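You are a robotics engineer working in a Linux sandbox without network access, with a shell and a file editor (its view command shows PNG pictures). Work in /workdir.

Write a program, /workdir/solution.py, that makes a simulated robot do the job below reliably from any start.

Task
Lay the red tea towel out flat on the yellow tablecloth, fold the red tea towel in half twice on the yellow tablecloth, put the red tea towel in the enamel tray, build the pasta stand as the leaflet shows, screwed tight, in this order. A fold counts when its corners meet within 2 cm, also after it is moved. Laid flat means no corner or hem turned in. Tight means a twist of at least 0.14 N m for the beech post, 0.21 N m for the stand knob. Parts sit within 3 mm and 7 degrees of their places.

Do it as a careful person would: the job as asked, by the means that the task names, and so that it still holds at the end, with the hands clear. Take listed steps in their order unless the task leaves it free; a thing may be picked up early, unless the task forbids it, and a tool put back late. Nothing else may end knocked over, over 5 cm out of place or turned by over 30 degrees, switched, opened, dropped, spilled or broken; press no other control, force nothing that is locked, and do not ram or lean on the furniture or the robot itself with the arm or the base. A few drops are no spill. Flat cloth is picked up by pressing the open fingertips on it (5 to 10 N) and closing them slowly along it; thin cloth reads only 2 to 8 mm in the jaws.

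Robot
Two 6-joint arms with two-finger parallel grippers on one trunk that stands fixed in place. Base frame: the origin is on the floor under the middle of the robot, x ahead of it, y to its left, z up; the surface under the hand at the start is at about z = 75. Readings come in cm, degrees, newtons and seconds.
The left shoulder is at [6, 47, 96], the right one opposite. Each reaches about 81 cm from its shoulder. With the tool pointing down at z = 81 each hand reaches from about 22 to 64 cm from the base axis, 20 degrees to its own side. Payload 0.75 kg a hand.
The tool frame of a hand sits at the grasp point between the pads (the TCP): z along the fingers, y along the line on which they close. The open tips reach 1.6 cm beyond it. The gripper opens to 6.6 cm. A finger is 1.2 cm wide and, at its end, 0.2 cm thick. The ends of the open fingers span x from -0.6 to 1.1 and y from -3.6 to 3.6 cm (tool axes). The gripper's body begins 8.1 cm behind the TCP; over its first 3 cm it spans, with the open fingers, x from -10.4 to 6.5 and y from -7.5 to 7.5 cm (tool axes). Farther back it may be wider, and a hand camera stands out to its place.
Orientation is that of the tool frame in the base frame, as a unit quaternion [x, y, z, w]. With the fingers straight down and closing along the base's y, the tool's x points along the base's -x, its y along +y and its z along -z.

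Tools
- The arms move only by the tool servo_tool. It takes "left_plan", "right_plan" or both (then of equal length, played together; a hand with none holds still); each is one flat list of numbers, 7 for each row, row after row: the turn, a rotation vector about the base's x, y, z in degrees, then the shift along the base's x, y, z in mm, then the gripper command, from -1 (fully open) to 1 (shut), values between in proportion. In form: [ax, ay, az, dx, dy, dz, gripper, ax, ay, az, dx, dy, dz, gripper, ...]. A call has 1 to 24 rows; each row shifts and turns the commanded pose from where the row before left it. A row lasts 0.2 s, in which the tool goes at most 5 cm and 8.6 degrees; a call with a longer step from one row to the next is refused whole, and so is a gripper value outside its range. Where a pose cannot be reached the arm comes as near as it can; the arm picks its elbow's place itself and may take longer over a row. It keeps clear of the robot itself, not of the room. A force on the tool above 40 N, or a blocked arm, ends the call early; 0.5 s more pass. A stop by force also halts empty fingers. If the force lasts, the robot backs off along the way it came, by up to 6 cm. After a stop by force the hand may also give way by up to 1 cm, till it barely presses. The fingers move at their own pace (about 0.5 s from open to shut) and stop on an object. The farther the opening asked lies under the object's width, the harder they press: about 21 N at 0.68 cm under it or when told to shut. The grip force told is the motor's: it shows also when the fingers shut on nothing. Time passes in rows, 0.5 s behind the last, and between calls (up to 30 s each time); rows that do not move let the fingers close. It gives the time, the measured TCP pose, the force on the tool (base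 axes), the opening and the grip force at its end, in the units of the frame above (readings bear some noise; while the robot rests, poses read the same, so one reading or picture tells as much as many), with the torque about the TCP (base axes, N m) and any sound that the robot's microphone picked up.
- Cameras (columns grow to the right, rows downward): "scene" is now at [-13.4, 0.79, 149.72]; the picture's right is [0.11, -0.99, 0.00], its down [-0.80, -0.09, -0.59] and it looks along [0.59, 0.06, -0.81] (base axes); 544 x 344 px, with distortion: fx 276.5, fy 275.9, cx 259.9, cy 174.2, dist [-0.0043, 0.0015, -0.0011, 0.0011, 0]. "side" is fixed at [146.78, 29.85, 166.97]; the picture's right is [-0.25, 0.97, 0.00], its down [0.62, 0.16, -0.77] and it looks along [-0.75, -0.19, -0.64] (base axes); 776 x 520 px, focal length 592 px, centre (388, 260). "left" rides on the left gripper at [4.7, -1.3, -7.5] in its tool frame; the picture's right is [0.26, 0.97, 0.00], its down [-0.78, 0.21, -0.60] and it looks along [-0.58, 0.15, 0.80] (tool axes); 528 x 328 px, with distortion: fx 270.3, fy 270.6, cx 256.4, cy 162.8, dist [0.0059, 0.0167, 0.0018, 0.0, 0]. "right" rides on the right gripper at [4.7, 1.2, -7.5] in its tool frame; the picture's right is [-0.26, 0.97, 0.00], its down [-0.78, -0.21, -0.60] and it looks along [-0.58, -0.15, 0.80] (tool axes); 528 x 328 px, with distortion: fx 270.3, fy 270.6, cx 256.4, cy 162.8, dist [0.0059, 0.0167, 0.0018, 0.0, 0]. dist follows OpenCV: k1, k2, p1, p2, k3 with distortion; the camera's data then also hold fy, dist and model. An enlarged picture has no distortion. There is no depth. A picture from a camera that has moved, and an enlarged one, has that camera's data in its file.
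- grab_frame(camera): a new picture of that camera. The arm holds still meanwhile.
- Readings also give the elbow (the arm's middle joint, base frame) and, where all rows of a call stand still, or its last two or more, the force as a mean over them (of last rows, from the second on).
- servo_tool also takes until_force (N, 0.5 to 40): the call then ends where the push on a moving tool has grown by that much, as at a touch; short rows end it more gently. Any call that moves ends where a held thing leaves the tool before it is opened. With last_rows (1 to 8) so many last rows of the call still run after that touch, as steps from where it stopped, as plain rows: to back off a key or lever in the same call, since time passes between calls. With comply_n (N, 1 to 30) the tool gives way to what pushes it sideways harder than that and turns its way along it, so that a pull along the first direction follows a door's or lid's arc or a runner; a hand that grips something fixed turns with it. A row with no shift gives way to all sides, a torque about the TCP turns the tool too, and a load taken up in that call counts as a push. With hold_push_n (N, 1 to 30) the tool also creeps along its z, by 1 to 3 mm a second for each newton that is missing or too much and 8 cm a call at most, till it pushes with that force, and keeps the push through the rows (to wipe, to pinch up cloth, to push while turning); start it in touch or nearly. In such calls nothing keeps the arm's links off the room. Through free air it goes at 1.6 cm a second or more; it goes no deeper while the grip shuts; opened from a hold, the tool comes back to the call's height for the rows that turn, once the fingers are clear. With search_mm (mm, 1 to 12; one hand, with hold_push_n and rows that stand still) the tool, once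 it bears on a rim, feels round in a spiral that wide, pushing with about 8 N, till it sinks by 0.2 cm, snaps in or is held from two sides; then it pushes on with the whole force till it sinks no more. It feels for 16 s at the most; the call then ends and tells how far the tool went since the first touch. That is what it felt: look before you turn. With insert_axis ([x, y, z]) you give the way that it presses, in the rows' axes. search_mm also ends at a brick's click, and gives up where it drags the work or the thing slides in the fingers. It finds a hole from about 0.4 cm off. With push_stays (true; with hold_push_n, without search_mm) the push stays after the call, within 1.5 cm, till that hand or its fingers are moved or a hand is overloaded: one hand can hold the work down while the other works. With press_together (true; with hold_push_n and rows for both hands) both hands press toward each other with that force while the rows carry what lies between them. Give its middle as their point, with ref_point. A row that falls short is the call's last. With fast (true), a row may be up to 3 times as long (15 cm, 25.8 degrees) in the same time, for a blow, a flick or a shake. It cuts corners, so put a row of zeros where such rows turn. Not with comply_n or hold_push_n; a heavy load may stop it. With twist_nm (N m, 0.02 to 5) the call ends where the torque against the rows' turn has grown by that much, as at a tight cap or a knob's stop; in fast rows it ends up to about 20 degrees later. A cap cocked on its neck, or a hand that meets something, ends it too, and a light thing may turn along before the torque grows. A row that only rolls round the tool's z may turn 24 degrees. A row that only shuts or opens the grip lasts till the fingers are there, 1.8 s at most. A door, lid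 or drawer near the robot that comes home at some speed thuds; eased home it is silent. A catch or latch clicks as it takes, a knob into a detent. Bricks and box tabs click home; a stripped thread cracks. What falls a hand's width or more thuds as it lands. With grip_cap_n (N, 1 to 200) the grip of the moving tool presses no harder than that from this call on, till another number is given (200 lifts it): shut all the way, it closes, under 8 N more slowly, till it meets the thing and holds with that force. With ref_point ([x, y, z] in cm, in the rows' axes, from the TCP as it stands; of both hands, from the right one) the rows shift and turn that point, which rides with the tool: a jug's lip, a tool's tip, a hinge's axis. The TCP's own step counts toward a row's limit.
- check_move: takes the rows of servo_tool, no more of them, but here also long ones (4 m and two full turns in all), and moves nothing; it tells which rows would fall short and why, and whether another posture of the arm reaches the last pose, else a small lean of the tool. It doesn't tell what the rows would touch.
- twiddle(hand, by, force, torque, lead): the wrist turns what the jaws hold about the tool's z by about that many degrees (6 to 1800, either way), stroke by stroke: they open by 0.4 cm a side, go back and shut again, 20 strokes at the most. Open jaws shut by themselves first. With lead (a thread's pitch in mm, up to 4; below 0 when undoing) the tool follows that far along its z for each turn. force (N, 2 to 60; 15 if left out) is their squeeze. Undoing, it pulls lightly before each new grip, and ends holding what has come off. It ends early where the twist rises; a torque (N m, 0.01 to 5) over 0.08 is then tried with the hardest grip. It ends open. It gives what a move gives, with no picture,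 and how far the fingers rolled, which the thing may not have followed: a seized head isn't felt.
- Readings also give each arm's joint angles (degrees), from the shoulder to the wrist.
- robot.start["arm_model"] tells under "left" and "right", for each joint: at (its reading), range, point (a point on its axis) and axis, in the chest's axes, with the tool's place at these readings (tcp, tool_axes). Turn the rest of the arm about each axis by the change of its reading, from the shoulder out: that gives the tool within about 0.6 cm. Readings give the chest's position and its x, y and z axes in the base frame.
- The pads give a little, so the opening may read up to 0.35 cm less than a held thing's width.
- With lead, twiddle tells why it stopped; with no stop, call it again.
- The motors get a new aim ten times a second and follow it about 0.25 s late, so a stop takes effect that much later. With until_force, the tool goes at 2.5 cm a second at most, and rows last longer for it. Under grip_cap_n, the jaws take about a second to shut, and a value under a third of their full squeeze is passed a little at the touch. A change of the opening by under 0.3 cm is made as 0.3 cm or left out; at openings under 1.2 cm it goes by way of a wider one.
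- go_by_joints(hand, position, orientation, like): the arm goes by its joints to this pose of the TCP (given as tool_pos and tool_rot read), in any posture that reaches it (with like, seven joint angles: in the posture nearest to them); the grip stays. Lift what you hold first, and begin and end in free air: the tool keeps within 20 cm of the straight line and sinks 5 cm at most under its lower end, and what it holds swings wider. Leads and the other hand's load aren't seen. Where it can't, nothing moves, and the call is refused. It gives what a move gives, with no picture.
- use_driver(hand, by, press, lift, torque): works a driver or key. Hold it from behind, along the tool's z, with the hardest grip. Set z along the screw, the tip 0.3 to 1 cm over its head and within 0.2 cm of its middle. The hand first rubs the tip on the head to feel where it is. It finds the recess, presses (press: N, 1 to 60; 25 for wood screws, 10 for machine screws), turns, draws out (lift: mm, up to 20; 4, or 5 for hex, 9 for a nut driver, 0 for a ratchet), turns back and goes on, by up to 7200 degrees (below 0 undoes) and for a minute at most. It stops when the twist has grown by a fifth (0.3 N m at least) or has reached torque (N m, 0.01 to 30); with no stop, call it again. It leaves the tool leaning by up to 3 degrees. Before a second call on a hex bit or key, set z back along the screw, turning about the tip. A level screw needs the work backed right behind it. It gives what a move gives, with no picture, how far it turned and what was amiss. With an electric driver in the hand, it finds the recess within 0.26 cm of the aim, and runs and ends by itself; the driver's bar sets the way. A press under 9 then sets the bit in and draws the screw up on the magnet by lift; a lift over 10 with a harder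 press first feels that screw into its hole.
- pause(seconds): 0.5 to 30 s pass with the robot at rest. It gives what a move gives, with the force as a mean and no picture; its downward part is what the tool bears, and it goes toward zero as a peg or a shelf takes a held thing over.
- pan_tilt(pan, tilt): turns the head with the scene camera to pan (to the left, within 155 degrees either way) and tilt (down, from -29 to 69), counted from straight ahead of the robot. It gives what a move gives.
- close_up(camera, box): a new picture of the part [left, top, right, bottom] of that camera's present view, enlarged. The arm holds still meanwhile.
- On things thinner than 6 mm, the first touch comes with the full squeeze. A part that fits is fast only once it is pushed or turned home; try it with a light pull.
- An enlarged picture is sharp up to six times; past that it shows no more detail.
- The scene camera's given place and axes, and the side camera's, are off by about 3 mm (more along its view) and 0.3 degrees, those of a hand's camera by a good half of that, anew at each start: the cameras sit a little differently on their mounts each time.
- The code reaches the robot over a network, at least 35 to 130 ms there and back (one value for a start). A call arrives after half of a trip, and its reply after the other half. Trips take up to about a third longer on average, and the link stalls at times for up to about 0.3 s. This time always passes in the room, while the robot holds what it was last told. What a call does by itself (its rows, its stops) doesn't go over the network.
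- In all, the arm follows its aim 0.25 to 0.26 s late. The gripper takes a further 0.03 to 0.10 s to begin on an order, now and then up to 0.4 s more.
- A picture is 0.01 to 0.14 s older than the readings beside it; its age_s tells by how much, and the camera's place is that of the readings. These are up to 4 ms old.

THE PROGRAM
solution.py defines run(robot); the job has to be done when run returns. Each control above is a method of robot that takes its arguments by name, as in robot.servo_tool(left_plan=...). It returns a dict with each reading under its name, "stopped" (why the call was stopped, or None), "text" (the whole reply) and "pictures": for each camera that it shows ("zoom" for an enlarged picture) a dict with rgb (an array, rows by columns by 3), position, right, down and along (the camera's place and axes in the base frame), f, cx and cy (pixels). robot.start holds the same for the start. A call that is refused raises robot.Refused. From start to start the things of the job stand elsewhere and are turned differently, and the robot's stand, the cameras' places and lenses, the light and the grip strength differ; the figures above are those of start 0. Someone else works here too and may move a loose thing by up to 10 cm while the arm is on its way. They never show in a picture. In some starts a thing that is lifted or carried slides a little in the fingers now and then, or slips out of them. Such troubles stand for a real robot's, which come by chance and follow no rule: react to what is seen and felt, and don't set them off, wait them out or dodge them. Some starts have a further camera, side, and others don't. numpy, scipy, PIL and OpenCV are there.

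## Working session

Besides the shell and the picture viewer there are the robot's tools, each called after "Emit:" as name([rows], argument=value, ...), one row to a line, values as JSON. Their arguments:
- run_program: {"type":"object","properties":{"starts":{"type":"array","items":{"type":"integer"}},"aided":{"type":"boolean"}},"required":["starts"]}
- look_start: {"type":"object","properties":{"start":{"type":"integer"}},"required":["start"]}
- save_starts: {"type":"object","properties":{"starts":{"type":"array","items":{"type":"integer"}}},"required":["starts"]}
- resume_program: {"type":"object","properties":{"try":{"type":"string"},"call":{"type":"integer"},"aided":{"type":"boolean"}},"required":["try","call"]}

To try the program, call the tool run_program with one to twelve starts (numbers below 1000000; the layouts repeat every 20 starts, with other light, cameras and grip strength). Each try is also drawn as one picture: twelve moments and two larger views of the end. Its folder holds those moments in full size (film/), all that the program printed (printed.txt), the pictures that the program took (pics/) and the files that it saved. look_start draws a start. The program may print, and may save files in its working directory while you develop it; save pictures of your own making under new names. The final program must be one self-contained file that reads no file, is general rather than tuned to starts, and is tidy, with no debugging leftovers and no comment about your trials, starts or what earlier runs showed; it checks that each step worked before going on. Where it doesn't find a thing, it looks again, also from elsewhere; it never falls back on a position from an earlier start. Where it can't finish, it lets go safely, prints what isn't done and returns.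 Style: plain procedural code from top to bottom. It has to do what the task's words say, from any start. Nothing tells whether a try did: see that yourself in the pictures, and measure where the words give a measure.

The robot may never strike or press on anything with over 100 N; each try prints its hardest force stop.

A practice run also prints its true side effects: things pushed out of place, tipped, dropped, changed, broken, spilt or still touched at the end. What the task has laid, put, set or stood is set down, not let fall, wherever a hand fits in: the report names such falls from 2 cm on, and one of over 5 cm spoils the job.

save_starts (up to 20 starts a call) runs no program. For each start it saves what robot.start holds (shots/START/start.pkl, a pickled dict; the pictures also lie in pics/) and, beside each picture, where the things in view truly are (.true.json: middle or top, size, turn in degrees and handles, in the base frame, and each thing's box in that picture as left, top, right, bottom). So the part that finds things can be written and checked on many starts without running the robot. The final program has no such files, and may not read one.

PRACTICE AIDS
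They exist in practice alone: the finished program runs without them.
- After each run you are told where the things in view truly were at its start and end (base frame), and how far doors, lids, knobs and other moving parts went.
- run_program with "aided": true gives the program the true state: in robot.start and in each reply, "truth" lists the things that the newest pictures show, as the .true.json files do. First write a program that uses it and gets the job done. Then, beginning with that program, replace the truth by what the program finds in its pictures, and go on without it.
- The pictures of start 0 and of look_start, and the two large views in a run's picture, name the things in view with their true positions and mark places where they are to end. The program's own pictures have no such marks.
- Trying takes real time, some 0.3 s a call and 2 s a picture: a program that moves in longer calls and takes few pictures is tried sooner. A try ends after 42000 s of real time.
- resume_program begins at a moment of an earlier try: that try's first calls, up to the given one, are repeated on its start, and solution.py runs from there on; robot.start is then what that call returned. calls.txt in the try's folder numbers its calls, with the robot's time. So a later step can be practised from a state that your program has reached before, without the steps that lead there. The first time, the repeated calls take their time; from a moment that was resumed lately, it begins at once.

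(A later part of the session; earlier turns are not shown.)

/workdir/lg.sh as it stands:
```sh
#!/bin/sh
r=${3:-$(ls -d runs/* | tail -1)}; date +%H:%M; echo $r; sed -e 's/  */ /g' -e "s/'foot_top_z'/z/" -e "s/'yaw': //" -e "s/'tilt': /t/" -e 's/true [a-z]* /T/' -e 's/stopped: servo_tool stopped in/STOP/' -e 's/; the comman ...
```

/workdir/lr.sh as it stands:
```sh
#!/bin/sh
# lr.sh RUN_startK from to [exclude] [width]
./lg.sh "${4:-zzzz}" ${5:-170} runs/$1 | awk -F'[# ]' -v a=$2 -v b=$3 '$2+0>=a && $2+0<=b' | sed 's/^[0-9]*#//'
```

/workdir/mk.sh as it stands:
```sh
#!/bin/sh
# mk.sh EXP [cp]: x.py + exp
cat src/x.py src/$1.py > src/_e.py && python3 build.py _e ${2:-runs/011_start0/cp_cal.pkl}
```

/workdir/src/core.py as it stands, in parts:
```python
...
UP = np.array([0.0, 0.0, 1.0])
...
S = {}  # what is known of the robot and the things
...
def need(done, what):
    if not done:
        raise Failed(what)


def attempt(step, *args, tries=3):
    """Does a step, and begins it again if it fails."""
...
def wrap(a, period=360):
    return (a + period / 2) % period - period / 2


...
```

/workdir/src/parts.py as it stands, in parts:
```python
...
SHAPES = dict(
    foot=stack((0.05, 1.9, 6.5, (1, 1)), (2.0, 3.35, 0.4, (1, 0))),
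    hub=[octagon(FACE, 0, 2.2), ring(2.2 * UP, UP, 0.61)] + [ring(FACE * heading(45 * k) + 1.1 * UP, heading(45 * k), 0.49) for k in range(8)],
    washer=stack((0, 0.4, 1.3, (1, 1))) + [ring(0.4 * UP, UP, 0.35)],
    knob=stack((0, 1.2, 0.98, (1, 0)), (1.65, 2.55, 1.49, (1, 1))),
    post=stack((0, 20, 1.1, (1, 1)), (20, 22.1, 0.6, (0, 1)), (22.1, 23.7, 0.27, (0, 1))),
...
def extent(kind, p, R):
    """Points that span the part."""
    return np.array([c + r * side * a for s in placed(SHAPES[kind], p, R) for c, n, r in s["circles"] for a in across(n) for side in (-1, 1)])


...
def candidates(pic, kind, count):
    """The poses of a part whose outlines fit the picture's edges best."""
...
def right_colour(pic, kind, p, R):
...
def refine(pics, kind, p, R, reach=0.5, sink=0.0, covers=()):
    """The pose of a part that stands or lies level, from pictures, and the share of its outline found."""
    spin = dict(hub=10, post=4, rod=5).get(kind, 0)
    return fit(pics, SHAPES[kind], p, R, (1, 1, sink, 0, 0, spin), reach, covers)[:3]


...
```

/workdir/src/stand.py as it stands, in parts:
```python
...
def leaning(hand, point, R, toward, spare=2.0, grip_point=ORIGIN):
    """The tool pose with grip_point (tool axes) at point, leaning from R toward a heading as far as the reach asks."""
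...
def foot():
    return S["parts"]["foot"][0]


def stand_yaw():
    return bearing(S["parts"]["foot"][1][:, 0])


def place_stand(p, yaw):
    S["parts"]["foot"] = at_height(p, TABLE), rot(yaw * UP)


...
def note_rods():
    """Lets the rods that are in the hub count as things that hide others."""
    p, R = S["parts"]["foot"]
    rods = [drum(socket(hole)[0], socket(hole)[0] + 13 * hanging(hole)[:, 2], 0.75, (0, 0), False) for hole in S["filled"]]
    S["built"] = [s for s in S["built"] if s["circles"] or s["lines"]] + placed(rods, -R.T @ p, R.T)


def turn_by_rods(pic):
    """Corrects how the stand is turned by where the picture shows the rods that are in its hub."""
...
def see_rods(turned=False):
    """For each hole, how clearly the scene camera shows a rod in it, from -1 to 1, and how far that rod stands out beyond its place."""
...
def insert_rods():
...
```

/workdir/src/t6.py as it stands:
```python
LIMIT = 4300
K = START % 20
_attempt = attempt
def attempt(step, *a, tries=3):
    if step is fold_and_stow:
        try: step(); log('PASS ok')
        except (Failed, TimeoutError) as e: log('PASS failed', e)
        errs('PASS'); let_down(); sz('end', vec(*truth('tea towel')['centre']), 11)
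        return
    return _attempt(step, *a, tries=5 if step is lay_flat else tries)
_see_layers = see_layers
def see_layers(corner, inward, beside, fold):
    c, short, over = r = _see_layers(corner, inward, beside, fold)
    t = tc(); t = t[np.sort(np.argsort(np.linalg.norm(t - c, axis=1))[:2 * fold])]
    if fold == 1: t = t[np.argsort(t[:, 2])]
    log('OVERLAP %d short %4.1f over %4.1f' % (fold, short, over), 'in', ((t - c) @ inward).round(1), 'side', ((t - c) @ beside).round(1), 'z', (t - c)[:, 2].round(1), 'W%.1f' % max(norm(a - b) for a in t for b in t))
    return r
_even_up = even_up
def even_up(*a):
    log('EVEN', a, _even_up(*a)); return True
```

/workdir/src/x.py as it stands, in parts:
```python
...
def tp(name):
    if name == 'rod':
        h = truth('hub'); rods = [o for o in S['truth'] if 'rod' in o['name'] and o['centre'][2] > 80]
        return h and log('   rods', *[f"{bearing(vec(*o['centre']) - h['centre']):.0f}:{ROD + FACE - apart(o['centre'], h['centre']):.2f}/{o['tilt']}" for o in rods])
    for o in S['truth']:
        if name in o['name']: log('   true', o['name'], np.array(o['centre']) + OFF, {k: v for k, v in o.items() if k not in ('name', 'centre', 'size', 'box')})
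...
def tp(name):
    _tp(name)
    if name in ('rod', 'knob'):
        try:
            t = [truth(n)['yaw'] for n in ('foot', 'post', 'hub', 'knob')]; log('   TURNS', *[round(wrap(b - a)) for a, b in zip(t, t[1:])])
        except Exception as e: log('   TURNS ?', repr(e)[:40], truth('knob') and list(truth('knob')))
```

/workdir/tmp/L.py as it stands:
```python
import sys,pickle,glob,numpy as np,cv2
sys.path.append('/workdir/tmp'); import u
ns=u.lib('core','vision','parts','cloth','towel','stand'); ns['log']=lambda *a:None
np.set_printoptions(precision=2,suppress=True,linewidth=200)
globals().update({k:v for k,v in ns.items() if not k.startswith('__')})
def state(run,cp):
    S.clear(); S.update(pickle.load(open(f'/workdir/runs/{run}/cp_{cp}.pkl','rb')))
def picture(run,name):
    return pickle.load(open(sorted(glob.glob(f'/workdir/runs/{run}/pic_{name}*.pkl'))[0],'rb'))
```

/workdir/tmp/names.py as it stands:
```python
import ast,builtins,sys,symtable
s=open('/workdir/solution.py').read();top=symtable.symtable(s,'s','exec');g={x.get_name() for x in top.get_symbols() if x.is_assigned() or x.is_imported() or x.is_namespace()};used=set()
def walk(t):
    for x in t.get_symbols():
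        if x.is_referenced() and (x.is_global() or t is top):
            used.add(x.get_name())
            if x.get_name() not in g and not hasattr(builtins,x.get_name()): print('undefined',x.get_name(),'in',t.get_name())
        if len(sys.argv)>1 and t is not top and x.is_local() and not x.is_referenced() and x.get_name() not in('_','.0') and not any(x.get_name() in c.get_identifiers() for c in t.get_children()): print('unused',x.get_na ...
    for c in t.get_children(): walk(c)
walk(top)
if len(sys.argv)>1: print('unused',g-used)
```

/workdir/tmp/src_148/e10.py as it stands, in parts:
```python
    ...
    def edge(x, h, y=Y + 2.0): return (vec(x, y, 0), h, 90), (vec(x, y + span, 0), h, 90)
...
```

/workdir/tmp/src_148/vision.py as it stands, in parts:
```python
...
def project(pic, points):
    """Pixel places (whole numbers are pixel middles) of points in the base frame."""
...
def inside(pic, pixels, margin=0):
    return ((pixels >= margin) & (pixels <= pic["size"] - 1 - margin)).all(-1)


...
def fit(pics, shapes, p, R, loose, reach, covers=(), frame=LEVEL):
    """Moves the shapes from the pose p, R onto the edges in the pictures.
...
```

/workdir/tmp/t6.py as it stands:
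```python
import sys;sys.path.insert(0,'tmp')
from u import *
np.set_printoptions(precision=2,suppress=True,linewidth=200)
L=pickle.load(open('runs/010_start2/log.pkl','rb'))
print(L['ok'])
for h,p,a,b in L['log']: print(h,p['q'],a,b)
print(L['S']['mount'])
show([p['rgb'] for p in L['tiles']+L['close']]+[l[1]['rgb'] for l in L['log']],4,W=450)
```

View /workdir/tmp/m.png

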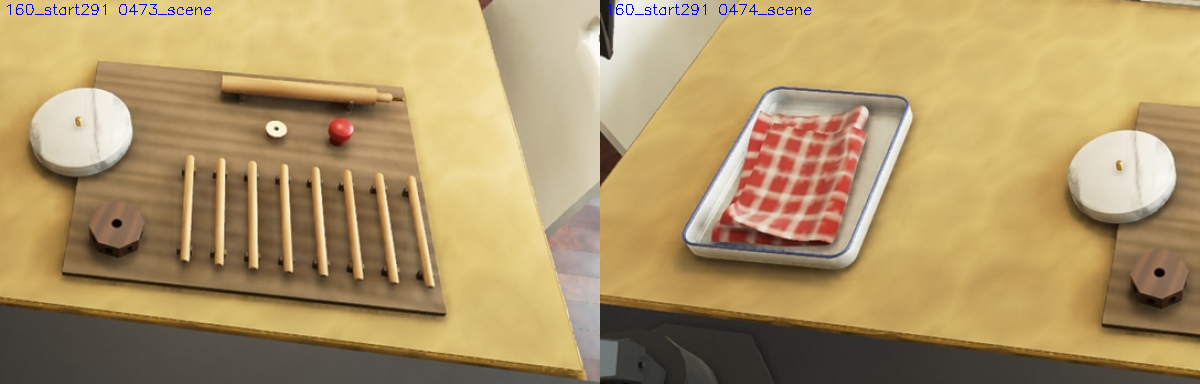

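```bash
cd /workdir; grep -n "^def search" -A42 src/parts.py; grep -n "^def refine" -A14 src/parts.py; grep -n "^def right_colour" -A16 src/parts.py; grep -n -E "^(CLEAR|USUAL)" src/parts.py;  grep -n "^def table_views" -A6 src/parts.py
```

```text
119:def search(pics, kind, count=1, taken=()):
120-    """Finds up to count parts of a kind in pictures of the scene camera, other than at the taken poses, and checks each in a close-up."""
121-    hopes = [c for pic in pics for c in candidates(pic, kind, count + len(taken) + 4) if not any(overlap(kind, c, t) for t in taken)]
122-    found, views = [], []
123-    for p, R, score in sorted(hopes, key=lambda c: -c[2])[:count + 6]:
124-        if len(found) == count and score + 0.95 < found[-1][2] or any(overlap(kind, (p, R), f) for f in found):
125-            continue
126-        points = extent(kind, p, R)
127-        view = next((v for v in views if inside(v, project(v, points), 8).all()), None) or look("scene", points, 3)
128-        views.append(view)
129-        p, R, share = refine([view], kind, p, R)
130-        if share > CLEAR[kind] and right_colour(view, kind, p, R):
131-            found = sorted(found + [(p, R, score + share)], key=lambda f: -f[2])[:count]
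132-    return [f[:2] for f in found]
133-
134-
135-def shapes_of(name):
136-    """The foot goes with all that is built on it."""
137-    return SHAPES[kind_of(name)] + (S["built"] if name == "foot" else [])
138-
139-
140-def known_shapes(but=None):
141-    return [s for name, (p, R) in S["parts"].items() if name != but for s in placed(shapes_of(name), p, R)]
142-
143-
144-def kind_of(name):
145-    return name.split()[0]
146-
147-
148-# ---------------------------------------------------------------- finding the arms' errors
149-
150-def sight(pic, reach):
151-    """Notes where the known parts put the camera of a hand's picture."""
152-    centre = np.mean([p for p, _ in S["parts"].values()], 0)
153-    shapes, tries = placed(known_shapes(), -centre, LEVEL), []
154-    for roll in (0, -2.5, 2.5, -5, 5)[:5 if reach > 1.5 else 1]:
155-        tries.append(fit([pic], shapes, centre, rot(roll * pic["axes"][:, 2]), (1, 1, 1, 4, 4, 4), reach))
156-    p, R, share, firmness = fit([pic], shapes, *max(tries, key=lambda t: t[2])[:2], (2, 2, 2, 6, 6, 6), 0.2)
157-    values, vectors = np.linalg.eigh(firmness)
158-    weight = vectors * np.sqrt(1 / (1 / np.maximum(values, 1e-6) + 0.06 ** 2))
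159-    pic["sight"] = (R.T @ (pic["eye"] - p) + centre, R.T @ pic["axes"], centre, weight) if share > 0.5 else None
160-    return share
161-
113:def refine(pics, kind, p, R, reach=0.5, sink=0.0, covers=()):
114-    """The pose of a part that stands or lies level, from pictures, and the share of its outline found."""
115-    spin = dict(hub=10, post=4, rod=5).get(kind, 0)
116-    return fit(pics, SHAPES[kind], p, R, (1, 1, sink, 0, 0, spin), reach, covers)[:3]
117-
118-
119-def search(pics, kind, count=1, taken=()):
120-    """Finds up to count parts of a kind in pictures of the scene camera, other than at the taken poses, and checks each in a close-up."""
121-    hopes = [c for pic in pics for c in candidates(pic, kind, count + len(taken) + 4) if not any(overlap(kind, c, t) for t in taken)]
122-    found, views = [], []
123-    for p, R, score in sorted(hopes, key=lambda c: -c[2])[:count + 6]:
124-        if len(found) == count and score + 0.95 < found[-1][2] or any(overlap(kind, (p, R), f) for f in found):
125-            continue
126-        points = extent(kind, p, R)
127-        view = next((v for v in views if inside(v, project(v, points), 8).all()), None) or look("scene", points, 3)
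101:def right_colour(pic, kind, p, R):
102-    bright, green, blue = (np.median(c) for c in colour(pic, kind, p, R))
103-    if kind == "knob":
104-        return np.sort(colour(pic, kind, p, R)[1])[-3] < 0.7 and blue > 0.6 * green
105-    if kind in LYING:
106-        return bright > 110 and 0.66 < green < 1.02 and blue < 0.93 * green
107-    if kind == "foot":
108-        return bright > 120 and blue > 0.75
109-    hole = project(pic, p + np.array([0.15 * heading(90 * k) * k / 2 + SPOTS[kind][0][2] * UP for k in range(5)]) @ R.T)
110-    return green > 0.6 and sample(pic["rgb"], hole[:, None])[..., 0].min() < 0.62 * bright
111-
112-
113-def refine(pics, kind, p, R, reach=0.5, sink=0.0, covers=()):
114-    """The pose of a part that stands or lies level, from pictures, and the share of its outline found."""
115-    spin = dict(hub=10, post=4, rod=5).get(kind, 0)
116-    return fit(pics, SHAPES[kind], p, R, (1, 1, sink, 0, 0, spin), reach, covers)[:3]
117-
26:CLEAR = dict(foot=0.62, hub=0.55, washer=0.72, knob=0.68, post=0.66, rod=0.72)  # the share of its outline that a part has to show
27:USUAL = dict(foot=0.9, hub=0.9, washer=1.7, knob=0.9, post=2.7, rod=2.1)  # height of the origin over the table as the kit is laid out
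205:def table_views():
206-    """Pictures of the scene camera that cover the whole work area."""
207-    return [look("scene", box_corners((22, 70), ys, (TABLE,))) for ys in ((-44, 16), (6, 66))]
208-
209-
210-def survey():
211-    """Finds all parts of the stand."""
```

```bash
cd /workdir/tmp; cat > ft.py <<'E'
from L import *
state('160_start291','towel')
pics=[picture('160_start291','0473'),picture('160_start291','0474')]
hopes=sorted([c for pic in pics for c in candidates(pic,'foot',5)],key=lambda c:-c[2])
for h in hopes[:5]: print(h[0],round(h[2],2))
for n in range(475,482):
    try: v=picture('160_start291','%04d'%n)
    except: continue
    for p,R,s in hopes[:3]:
        if inside(v,project(v,extent('foot',p,R)),0).all():
            a=refine([v],'foot',p,R); b=fit([v],SHAPES['foot'],a[0],a[1],(1,1,0,8,8,0),0.5,())[:3]
            print(n,a[0],round(a[2],2),right_colour(v,'foot',*a[:2]),'|',b[0],b[1][:,2],round(b[2],2),right_colour(v,'foot',*b[:2]))
E
python3 ft.py; cd ..; sed -n 521,694p src/stand.py
```

```text
[45.25 12.69 75.9 ] 0.88
[45.25 12.   75.9 ] 0.86
[33.   54.94 75.9 ] 0.36
[47.   46.69 75.9 ] 0.32
[31.   45.19 75.9 ] 0.32
475 [45.43 12.52 75.9 ] 0.45 True | [45.28 12.33 75.9 ] [-0.    0.12  0.99] 0.92 True
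475 [45.06 12.38 75.9 ] 0.55 True | [45.28 12.33 75.9 ] [-0.    0.12  0.99] 0.93 True
476 [33.16 55.01 75.9 ] 0.29 True | [33.08 54.87 75.9 ] [0.01 0.03 1.  ] 0.34 True
479 [45.42 12.52 75.9 ] 0.46 True | [45.28 12.33 75.9 ] [-0.    0.12  0.99] 0.91 True
479 [45.06 12.38 75.9 ] 0.56 True | [45.28 12.33 75.9 ] [-0.    0.12  0.99] 0.93 True
480 [33.16 55.   75.9 ] 0.29 True | [33.08 54.87 75.9 ] [0.01 0.03 1.  ] 0.33 True
def turn_stand(by, back):
    """The left hand eases the stand off the table, moves it by back and turns it clockwise, the way that undoes nothing."""
    p = pose("left")[0]
    bias("left", 9 * UP)
    follow(lines({"left": [(p + 1.2 * UP + share * back, pose("left")[1]) for share in (0.2, 1)]}, 0.9), free=False)
    hs('lifted')
    place_stand(foot() + back, stand_yaw() - roll("left", by, 12, twist_nm=0.25)[0])
    move("left", p + back - 0.1 * UP, step=0.4, free=False)
    bias("left", -4 * UP)
    hs('lowered')


def present(hole):
    """Turns the stand till the hole faces the right arm; the left hand keeps hold of the knob, its camera beside that hole."""
    way, height = outward("right", S["site"]), SEAT["knob"] + 3.0
    for _ in range(6):
        by, back = wrap(bearing(socket(hole)[1]) - way - 168) + 168, S["site"] - foot()
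        if by > 12 or norm(back) > 2.5:
            if not holds("left") or by > S["q"]["left"][5] + 168:
                regrip("knob", height, 160)
            turn_stand(min(by, 280) * (by > 12), back * 4 / max(norm(back), 4))
        regrip("knob", height, min(wrap(S["q"]["left"][5] + way + 55 - bearing(-pose("left")[1][:, 0]) - 90) + 90, 168))
        clear = see_rods(True)[0]
        steps = max(range(-3, 5), key=lambda k: clear[(np.array(S["filled"], int) + k) % 8].sum() - 0.4 * abs(k))
        place_stand(foot(), stand_yaw() + 45 * steps)
        if abs(wrap(way - bearing(socket(hole)[1]))) < 13 and holds("left"):
            return
    raise Failed("the stand does not turn")


def rod_tip(mouth, inward):
    """How far the tip of the held rod is past the mouth, and how far beside its axis."""
    p, R = held_pose("right")
    off = p + ROD * R[:, 2] - mouth
    return off @ inward, off - (off @ inward) * inward


def aim_rod(tip, axis, **options):
    """Moves the held rod's tip to a point, and turns the rod along axis."""
    R = turn_onto(held_pose("right")[1][:, 2], axis) @ pose("right")[1]
    move("right", *holding_at("right", tip - ROD * axis, R), **options)


def feed_rod(mouth, inward):
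    """Steers the rod into the hole in short steps, so that no joint has to turn back, and tells whether it went in."""
    side, knob = np.cross(UP, inward), pose("left")[0]
    for _ in range(32):
        (depth, off), axis = rod_tip(mouth, inward), held_pose("right")[1][:, 2]
        yielded = (pose("left")[0] - knob) @ inward
        log('  feed', depth, off @ side, off[2], angle(axis, inward), S["force"]["right"] @ inward, yielded)
        if yielded > 0.1 or depth > SOCKET + 0.4 or not holds("right"):
            break
        kept, step = off if depth > -0.1 else off * (0.15, 0.15, 0.3) + 0.025 * UP, 0.7 if 0.3 < depth < SOCKET - 0.6 else 0.35
        if abs(depth) < 0.2 and norm(off) > 0.125:  # it would meet the rim
            kept, step = ORIGIN, -1.05
        by_wrist = rot(2.3 * ((kept - off) @ side) * UP) @ axis  # the wrist steers more finely than the shoulder
        aim_rod(mouth + (depth + step) * inward + kept, inward if depth < -1.4 and angle(by_wrist, inward) > 1 else by_wrist, step=0.8, rest=0)
    return depth - yielded > SOCKET - 0.7


def rod_grasp(p, R, lean=SLANT, back=3.5):
    """The tool pose that holds a lying rod that far behind its middle."""
    axes, low = tool(bearing(R[:, 2]), lean), p[2] < TABLE + USUAL["rod"] - 0.3
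    return p - back * R[:, 2] - axes @ (vec(0.35 + lean / 170, 0, 1.25) if low else vec(0.3, 0, 0.9)), axes


def take_rod(name):
    """The right hand takes a rod by its back end with slanted fingers; a stray one in whatever way keeps the hand clear of the robot and the stand."""
    p, R = S["parts"][name]
    back = np.random.uniform(1.5, 3.5) if name in S["strays"] else np.clip(p[0] - shoulder("right")[0] - 26.7, 2.2, 3.5)
    yaw = wrap(bearing(R[:, 2]) - outward("right", p), 180) + outward("right", p)
    for lean, turn in ((lean, turn) for lean in (SLANT, 20, 0) for turn in (0, 180)):
        at, axes = rod_grasp(p, lying(yaw + turn), lean, back)
        body = at + axes @ vec(6, 0, -9)
        if name not in S["strays"] or body[0] > shoulder("right")[0] + 15 and apart(at - 15 * axes[:, 2], foot()) > 19 and posture("right", at, axes) is not None:
            S["parts"][name] = p, lying(yaw + turn)
            return take("right", name, lambda p, R: rod_grasp(p, R, lean, back), 2.8, 0.15)
    forget(name)
    raise Failed("a rod lies out of reach")


def fetch_rod(hole):
    """The right hand brings the rod that lies nearest to the stand before a hole; one that sits badly in the fingers is laid down again."""
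    present(hole)
    if not holds("right"):
        rods = [name for name in S["parts"] if kind_of(name) == "rod"]
        name = min(rods, key=lambda name: (name not in S["strays"], apart(S["parts"][name][0], foot())), default="rod")
        if name not in S["parts"]:
            find(name)
        take_rod(name)
    mouth, inward = socket(hole)
    travel({"right": (mouth - (ROD + 8.4) * inward + 0.9 * UP, tool(bearing(inward), SLANT))}, TABLE + 16, 4)
    seen = see_held("right", ["scene"], (0.4, 0.1, 0.3, 0.5, 4, 0.5), (0, 8, -8, 16, -16))
    if holds("right") and not (seen and angle(held_pose("right")[1][:, 2], inward) < 16):
        shift("right", -8 * inward - 10 * UP, rest=0)
        lay_down(*rod_grasp(S["spare"] + 0.5 * UP, lying(outward("right", S["spare"]) - 28), 35), 11)
    need(holds("right"), "a rod has slipped in the fingers")


def push_rod_home(hole, out):
    """The right hand's shut fingertips push in a rod that stands out by that much."""
    (mouth, inward), axis = socket(hole), hanging(hole)[:, 2]
    R = tool(bearing(inward), SLANT)
    end = mouth + (2 * ROD - SOCKET) * axis - R @ vec(0, 0, TIP)
    move("right", end + (out + 4) * axis, R, opening=0)
    for gap in np.linspace(out + 1.6, -0.2, 5):
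        move("right", end + gap * axis, R, step=0.8, rest=0)
    shift("right", 4 * UP - 5 * inward, step=2, rest=0)


def insert_rod(hole):
    """The right hand slides a rod into a hole of the hub, which the left hand holds."""
    fetch_rod(hole)
    mouth, inward = socket(hole)
    try:
        for gap in (3.4, 1.9):
            aim_rod(mouth - gap * inward, inward, step=1.2)
            gauge("right", ("scene", "left"), mouth - 3 * inward, 7, (0.3, 0.3, 0.3, 1.5, 1.5, 1.5))
            mouth, inward = socket(hole)
        need(feed_rod(mouth, inward), "a rod does not go into the hub")
    except Failed:
        for by, step in ((-3 * inward, 1), (-14 * inward + 3 * UP, 3)):
            shift("right", by, step=step, rest=0)
        raise
    del S["held"]["right"]
    grip("right", 2.0)
    grip("right", 3.5)
    shift("right", 4.5 * UP - 7 * inward, step=2, rest=0)
    for _ in range(3):
        clear, out = (values[hole] for values in see_rods())
        tp('rod')
        need(clear > 0, "a rod has not stayed in the hub")
        if out < 0.2:
            break
        push_rod_home(hole, out)
    S["filled"].append(hole)
    note_rods()


def build_stand():
    for name in {"foot", "hub"} - set(S["parts"]):
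        find(name)
    S["spare"], S["handy"] = foot(), S["parts"]["hub"][0]  # places on the board that come free
    park()
    S["site"] = building_site()
    attempt(move_foot, tries=5)
    checkpoint('foot')
    attempt(mount, "post", tries=6)
    checkpoint('post')
    attempt(screw, "post", SEAT["post"] + 19.0, 5)
    checkpoint('tight')
    release("left")
    for name in ("hub", "washer", "knob"):
        attempt(mount, name, tries=6)
        checkpoint(name)
    attempt(screw, "knob", SEAT["knob"] + 3.25, 10)
    checkpoint('screwed')
    insert_rods()


def insert_rods():
    if not S["filled"]:
        spot_stand(HOLES)
        first = outward("right", S["site"]) + 170
        place_stand(foot(), first + (stand_yaw() - first) % 45)
    for hole in (0, 2, 4, 6, 7, 1, 3, 5):
        if hole not in S["filled"]:
            attempt(insert_rod, hole, tries=10)
            checkpoint('rod%d' % hole)
    release("left")
    park(height=TABLE + 31)
    clear, out = see_rods()
    tp('rod')
    need(clear.min() > -0.5, "a rod is missing")
```

```bash
cd /workdir; awk '/checkpoint rod6/{f=1} f' runs/160_start281/log.txt | grep -v TURNS | sed -E 's/^\[[0-9]*#([0-9]*) [0-9]*\] */\1 /; s/  +/ /g' | cut -c1-170 | grep -E 'AGAIN|see_rods|rods|checkpoint|FAILED|turn' | head -32
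```

```text
1124 checkpoint rod6
1138 by rods -73.48 286.5 2.22 0.24
1138 see_rods [ 1. -1. -0. -0. 1. -0. 1. -1.] [ 0. 0.9 -0.6 -0.6 -0.05 1.4 0.8 0.05]
1167 see_rods [ 1. -1. -0. -0. 1. -0. 1. 1.] [ 0. 0.9 -0.6 -0.3 0. 1.5 -0.2 -0.05]
1167 rods -74:1.66/92 18:1.69/92 106:1.68/92 -163:1.63/92 -119:1.60/92
1167 checkpoint rod7
1182 by rods -162.11 198.0 2.98 0.56
1182 see_rods [ 1. -1. 1. -0. -0. -0. 1. 1.] [ 0.95 -0.3 -0.25 0.9 -0.6 0.55 0.05 0.05]
1211 see_rods [ 0.77 0.92 1. -0. -0. -0. 1. 1. ] [ 0.95 -0.15 -0.15 1.3 -0.6 0.6 0. 0.15]
1211 rods -161:1.63/92 -71:1.50/92 17:1.53/92 108:1.69/92 152:1.70/92 -117:1.66/92
1211 checkpoint rod1
1225 by rods 105.65 105.0 3.52 1.06
1225 see_rods [ 1. 1. 1. -1. 1. -1. -0. 1.] [ 0.05 0. 1.25 -0.35 0. -0.5 -0.6 -0.35]
1252 see_rods [ 1. 1. 1. 1. 1. -1. -0. 1.] [ 0.05 0. 1.3 0.05 0.1 -0.4 -0.6 -0.25]
1252 rods 106:1.66/92 -163:1.63/92 -76:1.54/92 15:1.61/92 59:1.59/92 150:1.64/92 -120:1.64/92
1252 checkpoint rod3
1264 by rods 16.81 16.5 4.22 1.51
1264 see_rods [-0. 0.91 1. 1. 1. -1. 1. 1. ] [-0.6 -0.15 0.1 0.1 -0.2 1.65 -0.05 -0.05]
1293 see_rods [-0. -1. -0.5 -1. -0.62 -1. -0.83 -1. ] [-0.6 -0.3 -0.6 -0.6 0.95 -0.25 1.65 -0.35]
1293 rods 17:1.63/92 107:1.63/92 -164:1.68/91 -73:1.63/92 -29:1.60/92 61:1.60/92 150:1.69/92 -119:1.65/92
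1293 AGAIN a rod has not stayed in the hub
1302 by rods 19.12 151.5 4.34 1.63
1302 see_rods [ 1. 1. 0.77 1. 1. -0. 1. 1. ] [ 0.1 -0.05 0. -0.05 0.05 -0.6 -0.15 0.05]
1316 by rods 17.31 151.5 4.38 1.67
1316 see_rods [ 1. 1. 0.77 1. 1. -0. 0.86 1. ] [ 0. -0.2 -0.25 -0.1 -0.1 -0.6 0.05 0.1 ]
1330 by rods 17.15 151.5 4.46 1.67
1330 see_rods [ 1. 1. 1. 1. 1. -0. 0.91 1. ] [ 0.45 0. 0. -0.1 -0.35 -0.6 -0.05 0.35]
1344 by rods 21.77 157.5 4.18 1.72
1344 see_rods [ 1. 0.59 1. 1. 1. -0. 0.45 1. ] [ 0.05 -0.6 -0.1 -0.05 -0.15 -0.6 -0.1 0.1 ]
1357 by rods 24.89 159.0 4.4 1.9
1357 see_rods [ 1. 1. 1. 1. 1. -0. 1. 1.] [ 0.1 0.45 1.25 0.15 0. -0.6 0.25 0.1 ]
1371 by rods 17.94 153.0 4.25 1.64
```

```bash
cd /workdir; ./lr.sh 160_start281 1272 1293 feed 120 | grep -E 'stand'; grep -n "def attempt" -A14 src/core.py; grep -n "def wrap" -A3 src/core.py
```

```text
1276 stand None [-0.02 -0.01 0.18] 16.83 0.46 0.88
1277 stand left [-0.03 -0.14 0.11] 16.8 0.22 0.81
1279 stand None [-0. -0. 0.18] 16.87 0.45 0.88
1280 stand left [-0.03 -0.14 0.11] 16.79 0.23 0.81
1293 stand None [0.01 0.04 0.15] 25.72 0.42 0.77
34:def attempt(step, *args, tries=3):
35-    """Does a step, and begins it again if it fails."""
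36-    for _ in range(tries - 1):
37-        try:
38-            return step(*args)
39-        except Failed as problem:
40-            print(f"Trying again: {problem}.")
41-            log('AGAIN', problem)
42-    return step(*args)
43-
44-
45-# ---------------------------------------------------------------- geometry
46-
47-def vec(*a):
48-    return np.array(a, float)
87:def wrap(a, period=360):
88-    return (a + period / 2) % period - period / 2
89-
90-
```

```bash
cd /workdir; cat > /tmp/e2.py <<'E'
import sys; sys.path.append('tmp'); from ed import F
with F('stand') as f:
    f.rep('''def turn_by_rods(pic):
    """Corrects how the stand is turned by where the picture shows the rods that are in its hub."""''', '''def yaw_by_rods(pic):
    """How the stand is turned, judged by where the picture shows the rods that are in its hub."""''')
    f.rep('''    place_stand(foot(), yaws[np.argmax(score - abs(wrap(yaws - stand_yaw())) / 400)])''', '''    return yaws[np.argmax(score - abs(wrap(yaws - stand_yaw())) / 400)]''')
    f.rep('''    if turned and len(S["filled"]) > 2:
        place_stand(p, yaw)
        turn_by_rods(pic)
''', '''    if len(S["filled"]) > 2 * turned and (turned or abs(wrap(yaw - stand_yaw())) > 3):
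        place_stand(p, yaw if turned else stand_yaw())
        place_stand(p, stand_yaw() + wrap(yaw_by_rods(pic) - stand_yaw(), 360 if turned else 45))
''')
    f.rep('''    insert_rods()
''', '''    attempt(insert_rods, tries=2)
''')
    f.rep('''    clear, out = see_rods()
    tp('rod')
    need(clear.min() > -0.5, "a rod is missing")''', '''    S["filled"] = list(np.flatnonzero(see_rods()[0] > -0.5))
    note_rods()
    tp('rod')
    need(len(S["filled"]) == 8, "a rod is missing")''')
    f.rep('attempt(insert_rod, hole, tries=10)', 'attempt(insert_rod, hole, tries=8)')
    f.rep('leaning("left", p + 2.35 * UP,', 'leaning("left", p + 2.35 * R[:, 2],')
with F('parts') as f:
    f.rep('''    """The pose of a part that stands or lies level, from pictures, and the share of its outline found."""
    spin = dict(hub=10, post=4, rod=5).get(kind, 0)
    return fit(pics, SHAPES[kind], p, R, (1, 1, sink, 0, 0, spin), reach, covers)[:3]
''', '''    """The pose of a part that stands or lies level, from pictures, and the share of its outline found; the foot may rest aslant on an edge."""
    spin = dict(hub=10, post=4, rod=5).get(kind, 0)
    level = fit(pics, SHAPES[kind], p, R, (1, 1, sink, 0, 0, spin), reach, covers)[:3]
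    if kind != "foot" or level[2] > 0.75:
        return level
    aslant = fit(pics, SHAPES[kind], *level[:2], (1, 1, sink, 8, 8, 0), reach, covers)[:3]
    return aslant if aslant[2] > level[2] + 0.15 else level
''')
E
python3 /tmp/e2.py; python3 tmp/names.py | grep undefined | grep -v 'in top'; sed -n 356,520p src/stand.py
```

```text
def fetch_post():
    """The right hand picks the post up by its lower half and passes its top to the left hand."""
    if not holds("right"):
        take("right", "post", lambda p, R: leaning("right", p + 7.5 * R[:, 2], tool(bearing(R[:, 2])), bearing(R[:, 2]) + 90, 1.5, 0.5 * UP), 3.7)
        S["cradle"] = pose("right")
        rise(["right"], TABLE + 12, 2.5)
    meeting = shoulder("right") + vec(30, 50, -3)
    way = outward("right", meeting)
    travel({"right": (meeting, tool(way, 45))}, TABLE + 16, 3.5)
    if not see_held("right", ["scene"], (0.5, 0.1, 0.2, 0.5, 3, 0.5), (0, 4, -4, 8, -8, 12, 16, 20)) and holds("right"):
        lay_down(*S["cradle"], 16.5)
    need(holds("right"), "the post has slipped in the fingers")

    def top(back):
        p, R = held_pose("right")
        return p + (18.9 + back) * R[:, 2], turn_onto(UP, R[:, 2]) @ tool(way - 90)

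    travel({"left": top(9)}, TABLE + 30, opening=OPEN)
    need(see_held("right", ["left", "scene"], (0.4, 0.4, 0.4, 2, 3, 2), (0, -3, 3)), "the post is not seen in the right hand")
    move("left", *top(3), opening=4.5)
    settle("left", *top(3), 0.25, tries=2)
    move("left", *top(0), step=1.2)
    settle("left", *top(0), 0.08)
    (p, R), (here, axes) = held_pose("right"), pose("left")
    S["held"]["left"] = "post", axes.T @ (p - here), axes.T @ R
    grip("left", 0)
    if not holds("left"):
        release("left", 3)
        park("left", height=TABLE + 40)
        raise Failed("the left hand misses the post")
    release("right", 2.5)
    shift("right", -4 * heading(way), rest=0)


def pass_on(name, height, opening):
    """The right hand brings a small part to the place where the left can take it straight from above."""
    place = S["handy"]
    lean = angle(leaning("right", place + height * UP, tool(0), outward("right", place), 2.0, FINGERTIP)[1][:, 2], -UP)

    def grasp(p, R=None):
        past = 0.25 * (heading(outward("right", p)) - UP * (p[2] > TABLE + BOARD + 0.4)) * (name == "washer")  # slanted fingers hold it only past its middle
        return leaning("right", p + height * UP + past, tool(outward("right", p), lean), outward("right", p), 1.0, FINGERTIP)

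    if not holds("right"):
        take("right", name, grasp, opening)
    R = rot(wrap(outward("right", place) - outward("right", pose("right")[0])) * UP) @ pose("right")[1]
    travel({"right": holding_at("right", place + 3 * UP, R)}, TABLE + 9, 3.5)
    set_down("right", place, R)


def fetch(name):
    """The left hand takes a small part from above."""
    height, opening = dict(hub=(0.4, OPEN), washer=(0.1, 4), knob=(1.45, 4.5))[name]

    def grasp(p, R):
        yaw = outward("left", p) + 40
        yaw += wrap(bearing(R[:, 0]) - yaw, 45) * (name == "hub")
        return leaning("left", p + (height - 0.15 * (name == "washer")) * UP, tool(yaw), outward("left", p), 1.0, vec(0.2, 0, TIP))

    if name not in S["parts"] and not holds("right"):
        find(name)
    if holds("right") or apart(S["parts"][name][0], shoulder("left")) > 60:
        pass_on(name, height, opening)
    park("right")
    travel({"left": (drawn_in("left", at_height(S["parts"][name][0], TABLE + 30), tool(0)), tool(0))}, TABLE + 31)
    take("left", name, grasp, opening)


def put_on(name):
    """The left hand lowers its part onto the stand's axis, while the right hand's camera watches from the side."""
    entry, rest = ENTRY[name], SEAT[name] + THREAD * (name in ("post", "knob"))
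    loose = (0.3, 0.3, 0.3, *dict(post=(1, 1, 0), hub=(0.3, 1, 4)).get(name, ORIGIN))
    way, upright = outward("right", foot()), turn_onto(S["held"]["left"][2][:, 2], -UP)

    def seen():
        gauge("left", ("scene", "right", "left")[:2 if name == "hub" else 3], foot() + entry * UP, dict(post=7, hub=5).get(name, 4), loose)
        p, R = held_pose("left")
        return apart(p, foot()), p[2] - TABLE, angle(R[:, 2], UP)

    over = holding_at("left", foot() + (entry + 1.8) * UP, tool(40) @ upright)
    travel({"left": over}, over[0][2] + 2, 3.5)
    height, lean = (entry + 4, 30) if name == "post" else (entry + 1, 45)
    travel({"right": leaning("right", foot() + height * UP - 16 * heading(way), tool(way, lean), way)}, TABLE + 12, opening=OPEN)
    off, height, tilt = seen()
    for _ in range(5):
        for _ in range(4):
            line_up("left", foot() + (entry + 0.3) * UP, UP)
            off, height, tilt = seen()
            if off < 0.07 and tilt < 1.2:
                break
        shift("left", (max(entry - 0.6, rest - 0.1) - height) * UP, step=0.3)
        hs('down')
        off, height, tilt = seen()
        tp(name)
        if height < entry - 0.3 and off < 0.25 and tilt < 4:
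            if height > rest + 0.1:
                shift("left", (rest - 0.1 - height) * UP, step=0.4)
                hs('home')
            return
        shift("left", (entry + 0.6 - height) * UP, step=0.5)
    raise Failed(f"the {name} does not go on")


def seated(name):
    """Whether the scene camera shows a part on the stand at the height at which it belongs."""
    p = foot() + SEAT[name] * UP
    pic = look("scene", p + np.outer((-2, 3 + 20 * (name == "post")), UP), 4 + 4 * (name == "post"))
    pic["eye"] = pic["eye"] + foot() - fit_stand(pic, SEAT[name], placed(SHAPES[name], p, S["parts"]["foot"][1]), reach=1.2)[0]
    fits = [fit([pic], SHAPES[name], p + up * UP, S["parts"]["foot"][1], (0.04, 0.04, 0.4, 0.3, 0.3, 4), 0.2, known_shapes()) for up in (0, 0.5, 1)]
    at, _, found, _ = max(fits, key=lambda f: f[2])
    log('seated', name, at - p, found)
    return at[2] - p[2] < 0.3 and found > 0.5 * CLEAR[name]


def mount(name):
    """Brings a part and puts it on the stand."""
    if not holds("left"):
        fetch_post() if name == "post" else fetch(name)
    put_on(name)
    if name == "hub":
        place_stand(foot(), bearing(held_pose("left")[1][:, 0]))
    if name in ("hub", "washer"):
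        release("left")
        need(seated(name), f"the {name} is not seated")
    else:
        park("right")
    S["built"] = S["built"] + placed(SHAPES[name], SEAT[name] * UP, LEVEL)


def regrip(name, height, joint):
    """The left hand lets go of the stand's top, rolls till its last joint has that angle, and takes hold again, upright and leaning on it."""
    grip("left", WIDTH[name] + 1.6)
    wind_to("left", joint)
    for _ in range(2):
        spot_stand(height)
        R = turn_onto(pose("left")[1][:, 2], -UP) @ pose("left")[1]
        settle("left", foot() + height * UP - 0.12 * R[:, 0], R, 0.12, tries=4, along=0.8 * UP)
        bias("left", 2 * heading(outward("left", foot())) - 4 * UP)
        if grip("left", 0) > WIDTH[name] - 0.5:
            S["held"]["left"] = "stand", ORIGIN, LEVEL
            return
        release("left", 4)
    raise Failed(f"the fingers miss the {name}")


def screw(name, height, push):
    """Turns a part down its thread till it is snug; then presses the foot down and turns on slowly till the twist is well over what is asked."""
    snug, spare = False, 0.08
    for _ in range(18):
        regrip(name, height, 0 if snug else 160)
        if not snug:
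            snug = roll("left", 320, twist_nm=0.09)[1]
            continue
        call("servo_tool", left_plan=still([0] * 5), hold_push_n=push, push_stays=True)
        hs('pressed')
        tight = roll("left", 36, 1.5, twist_nm=TIGHT[name] * (1.1 + 3.5 * spare), hold_push_n=push)[1]
        text2(S["reply"])
        pushed("left", -UP)
        tp(name)
        if tight:
            return
        snug, spare = False, spare / 2
    raise Failed(f"the {name} does not get tight")
```

```bash
cd /workdir; sed -i 's/^LIMIT = 4300/LIMIT = 4500/' src/t6.py; ./mk.sh t6
```

```text
call 52
```

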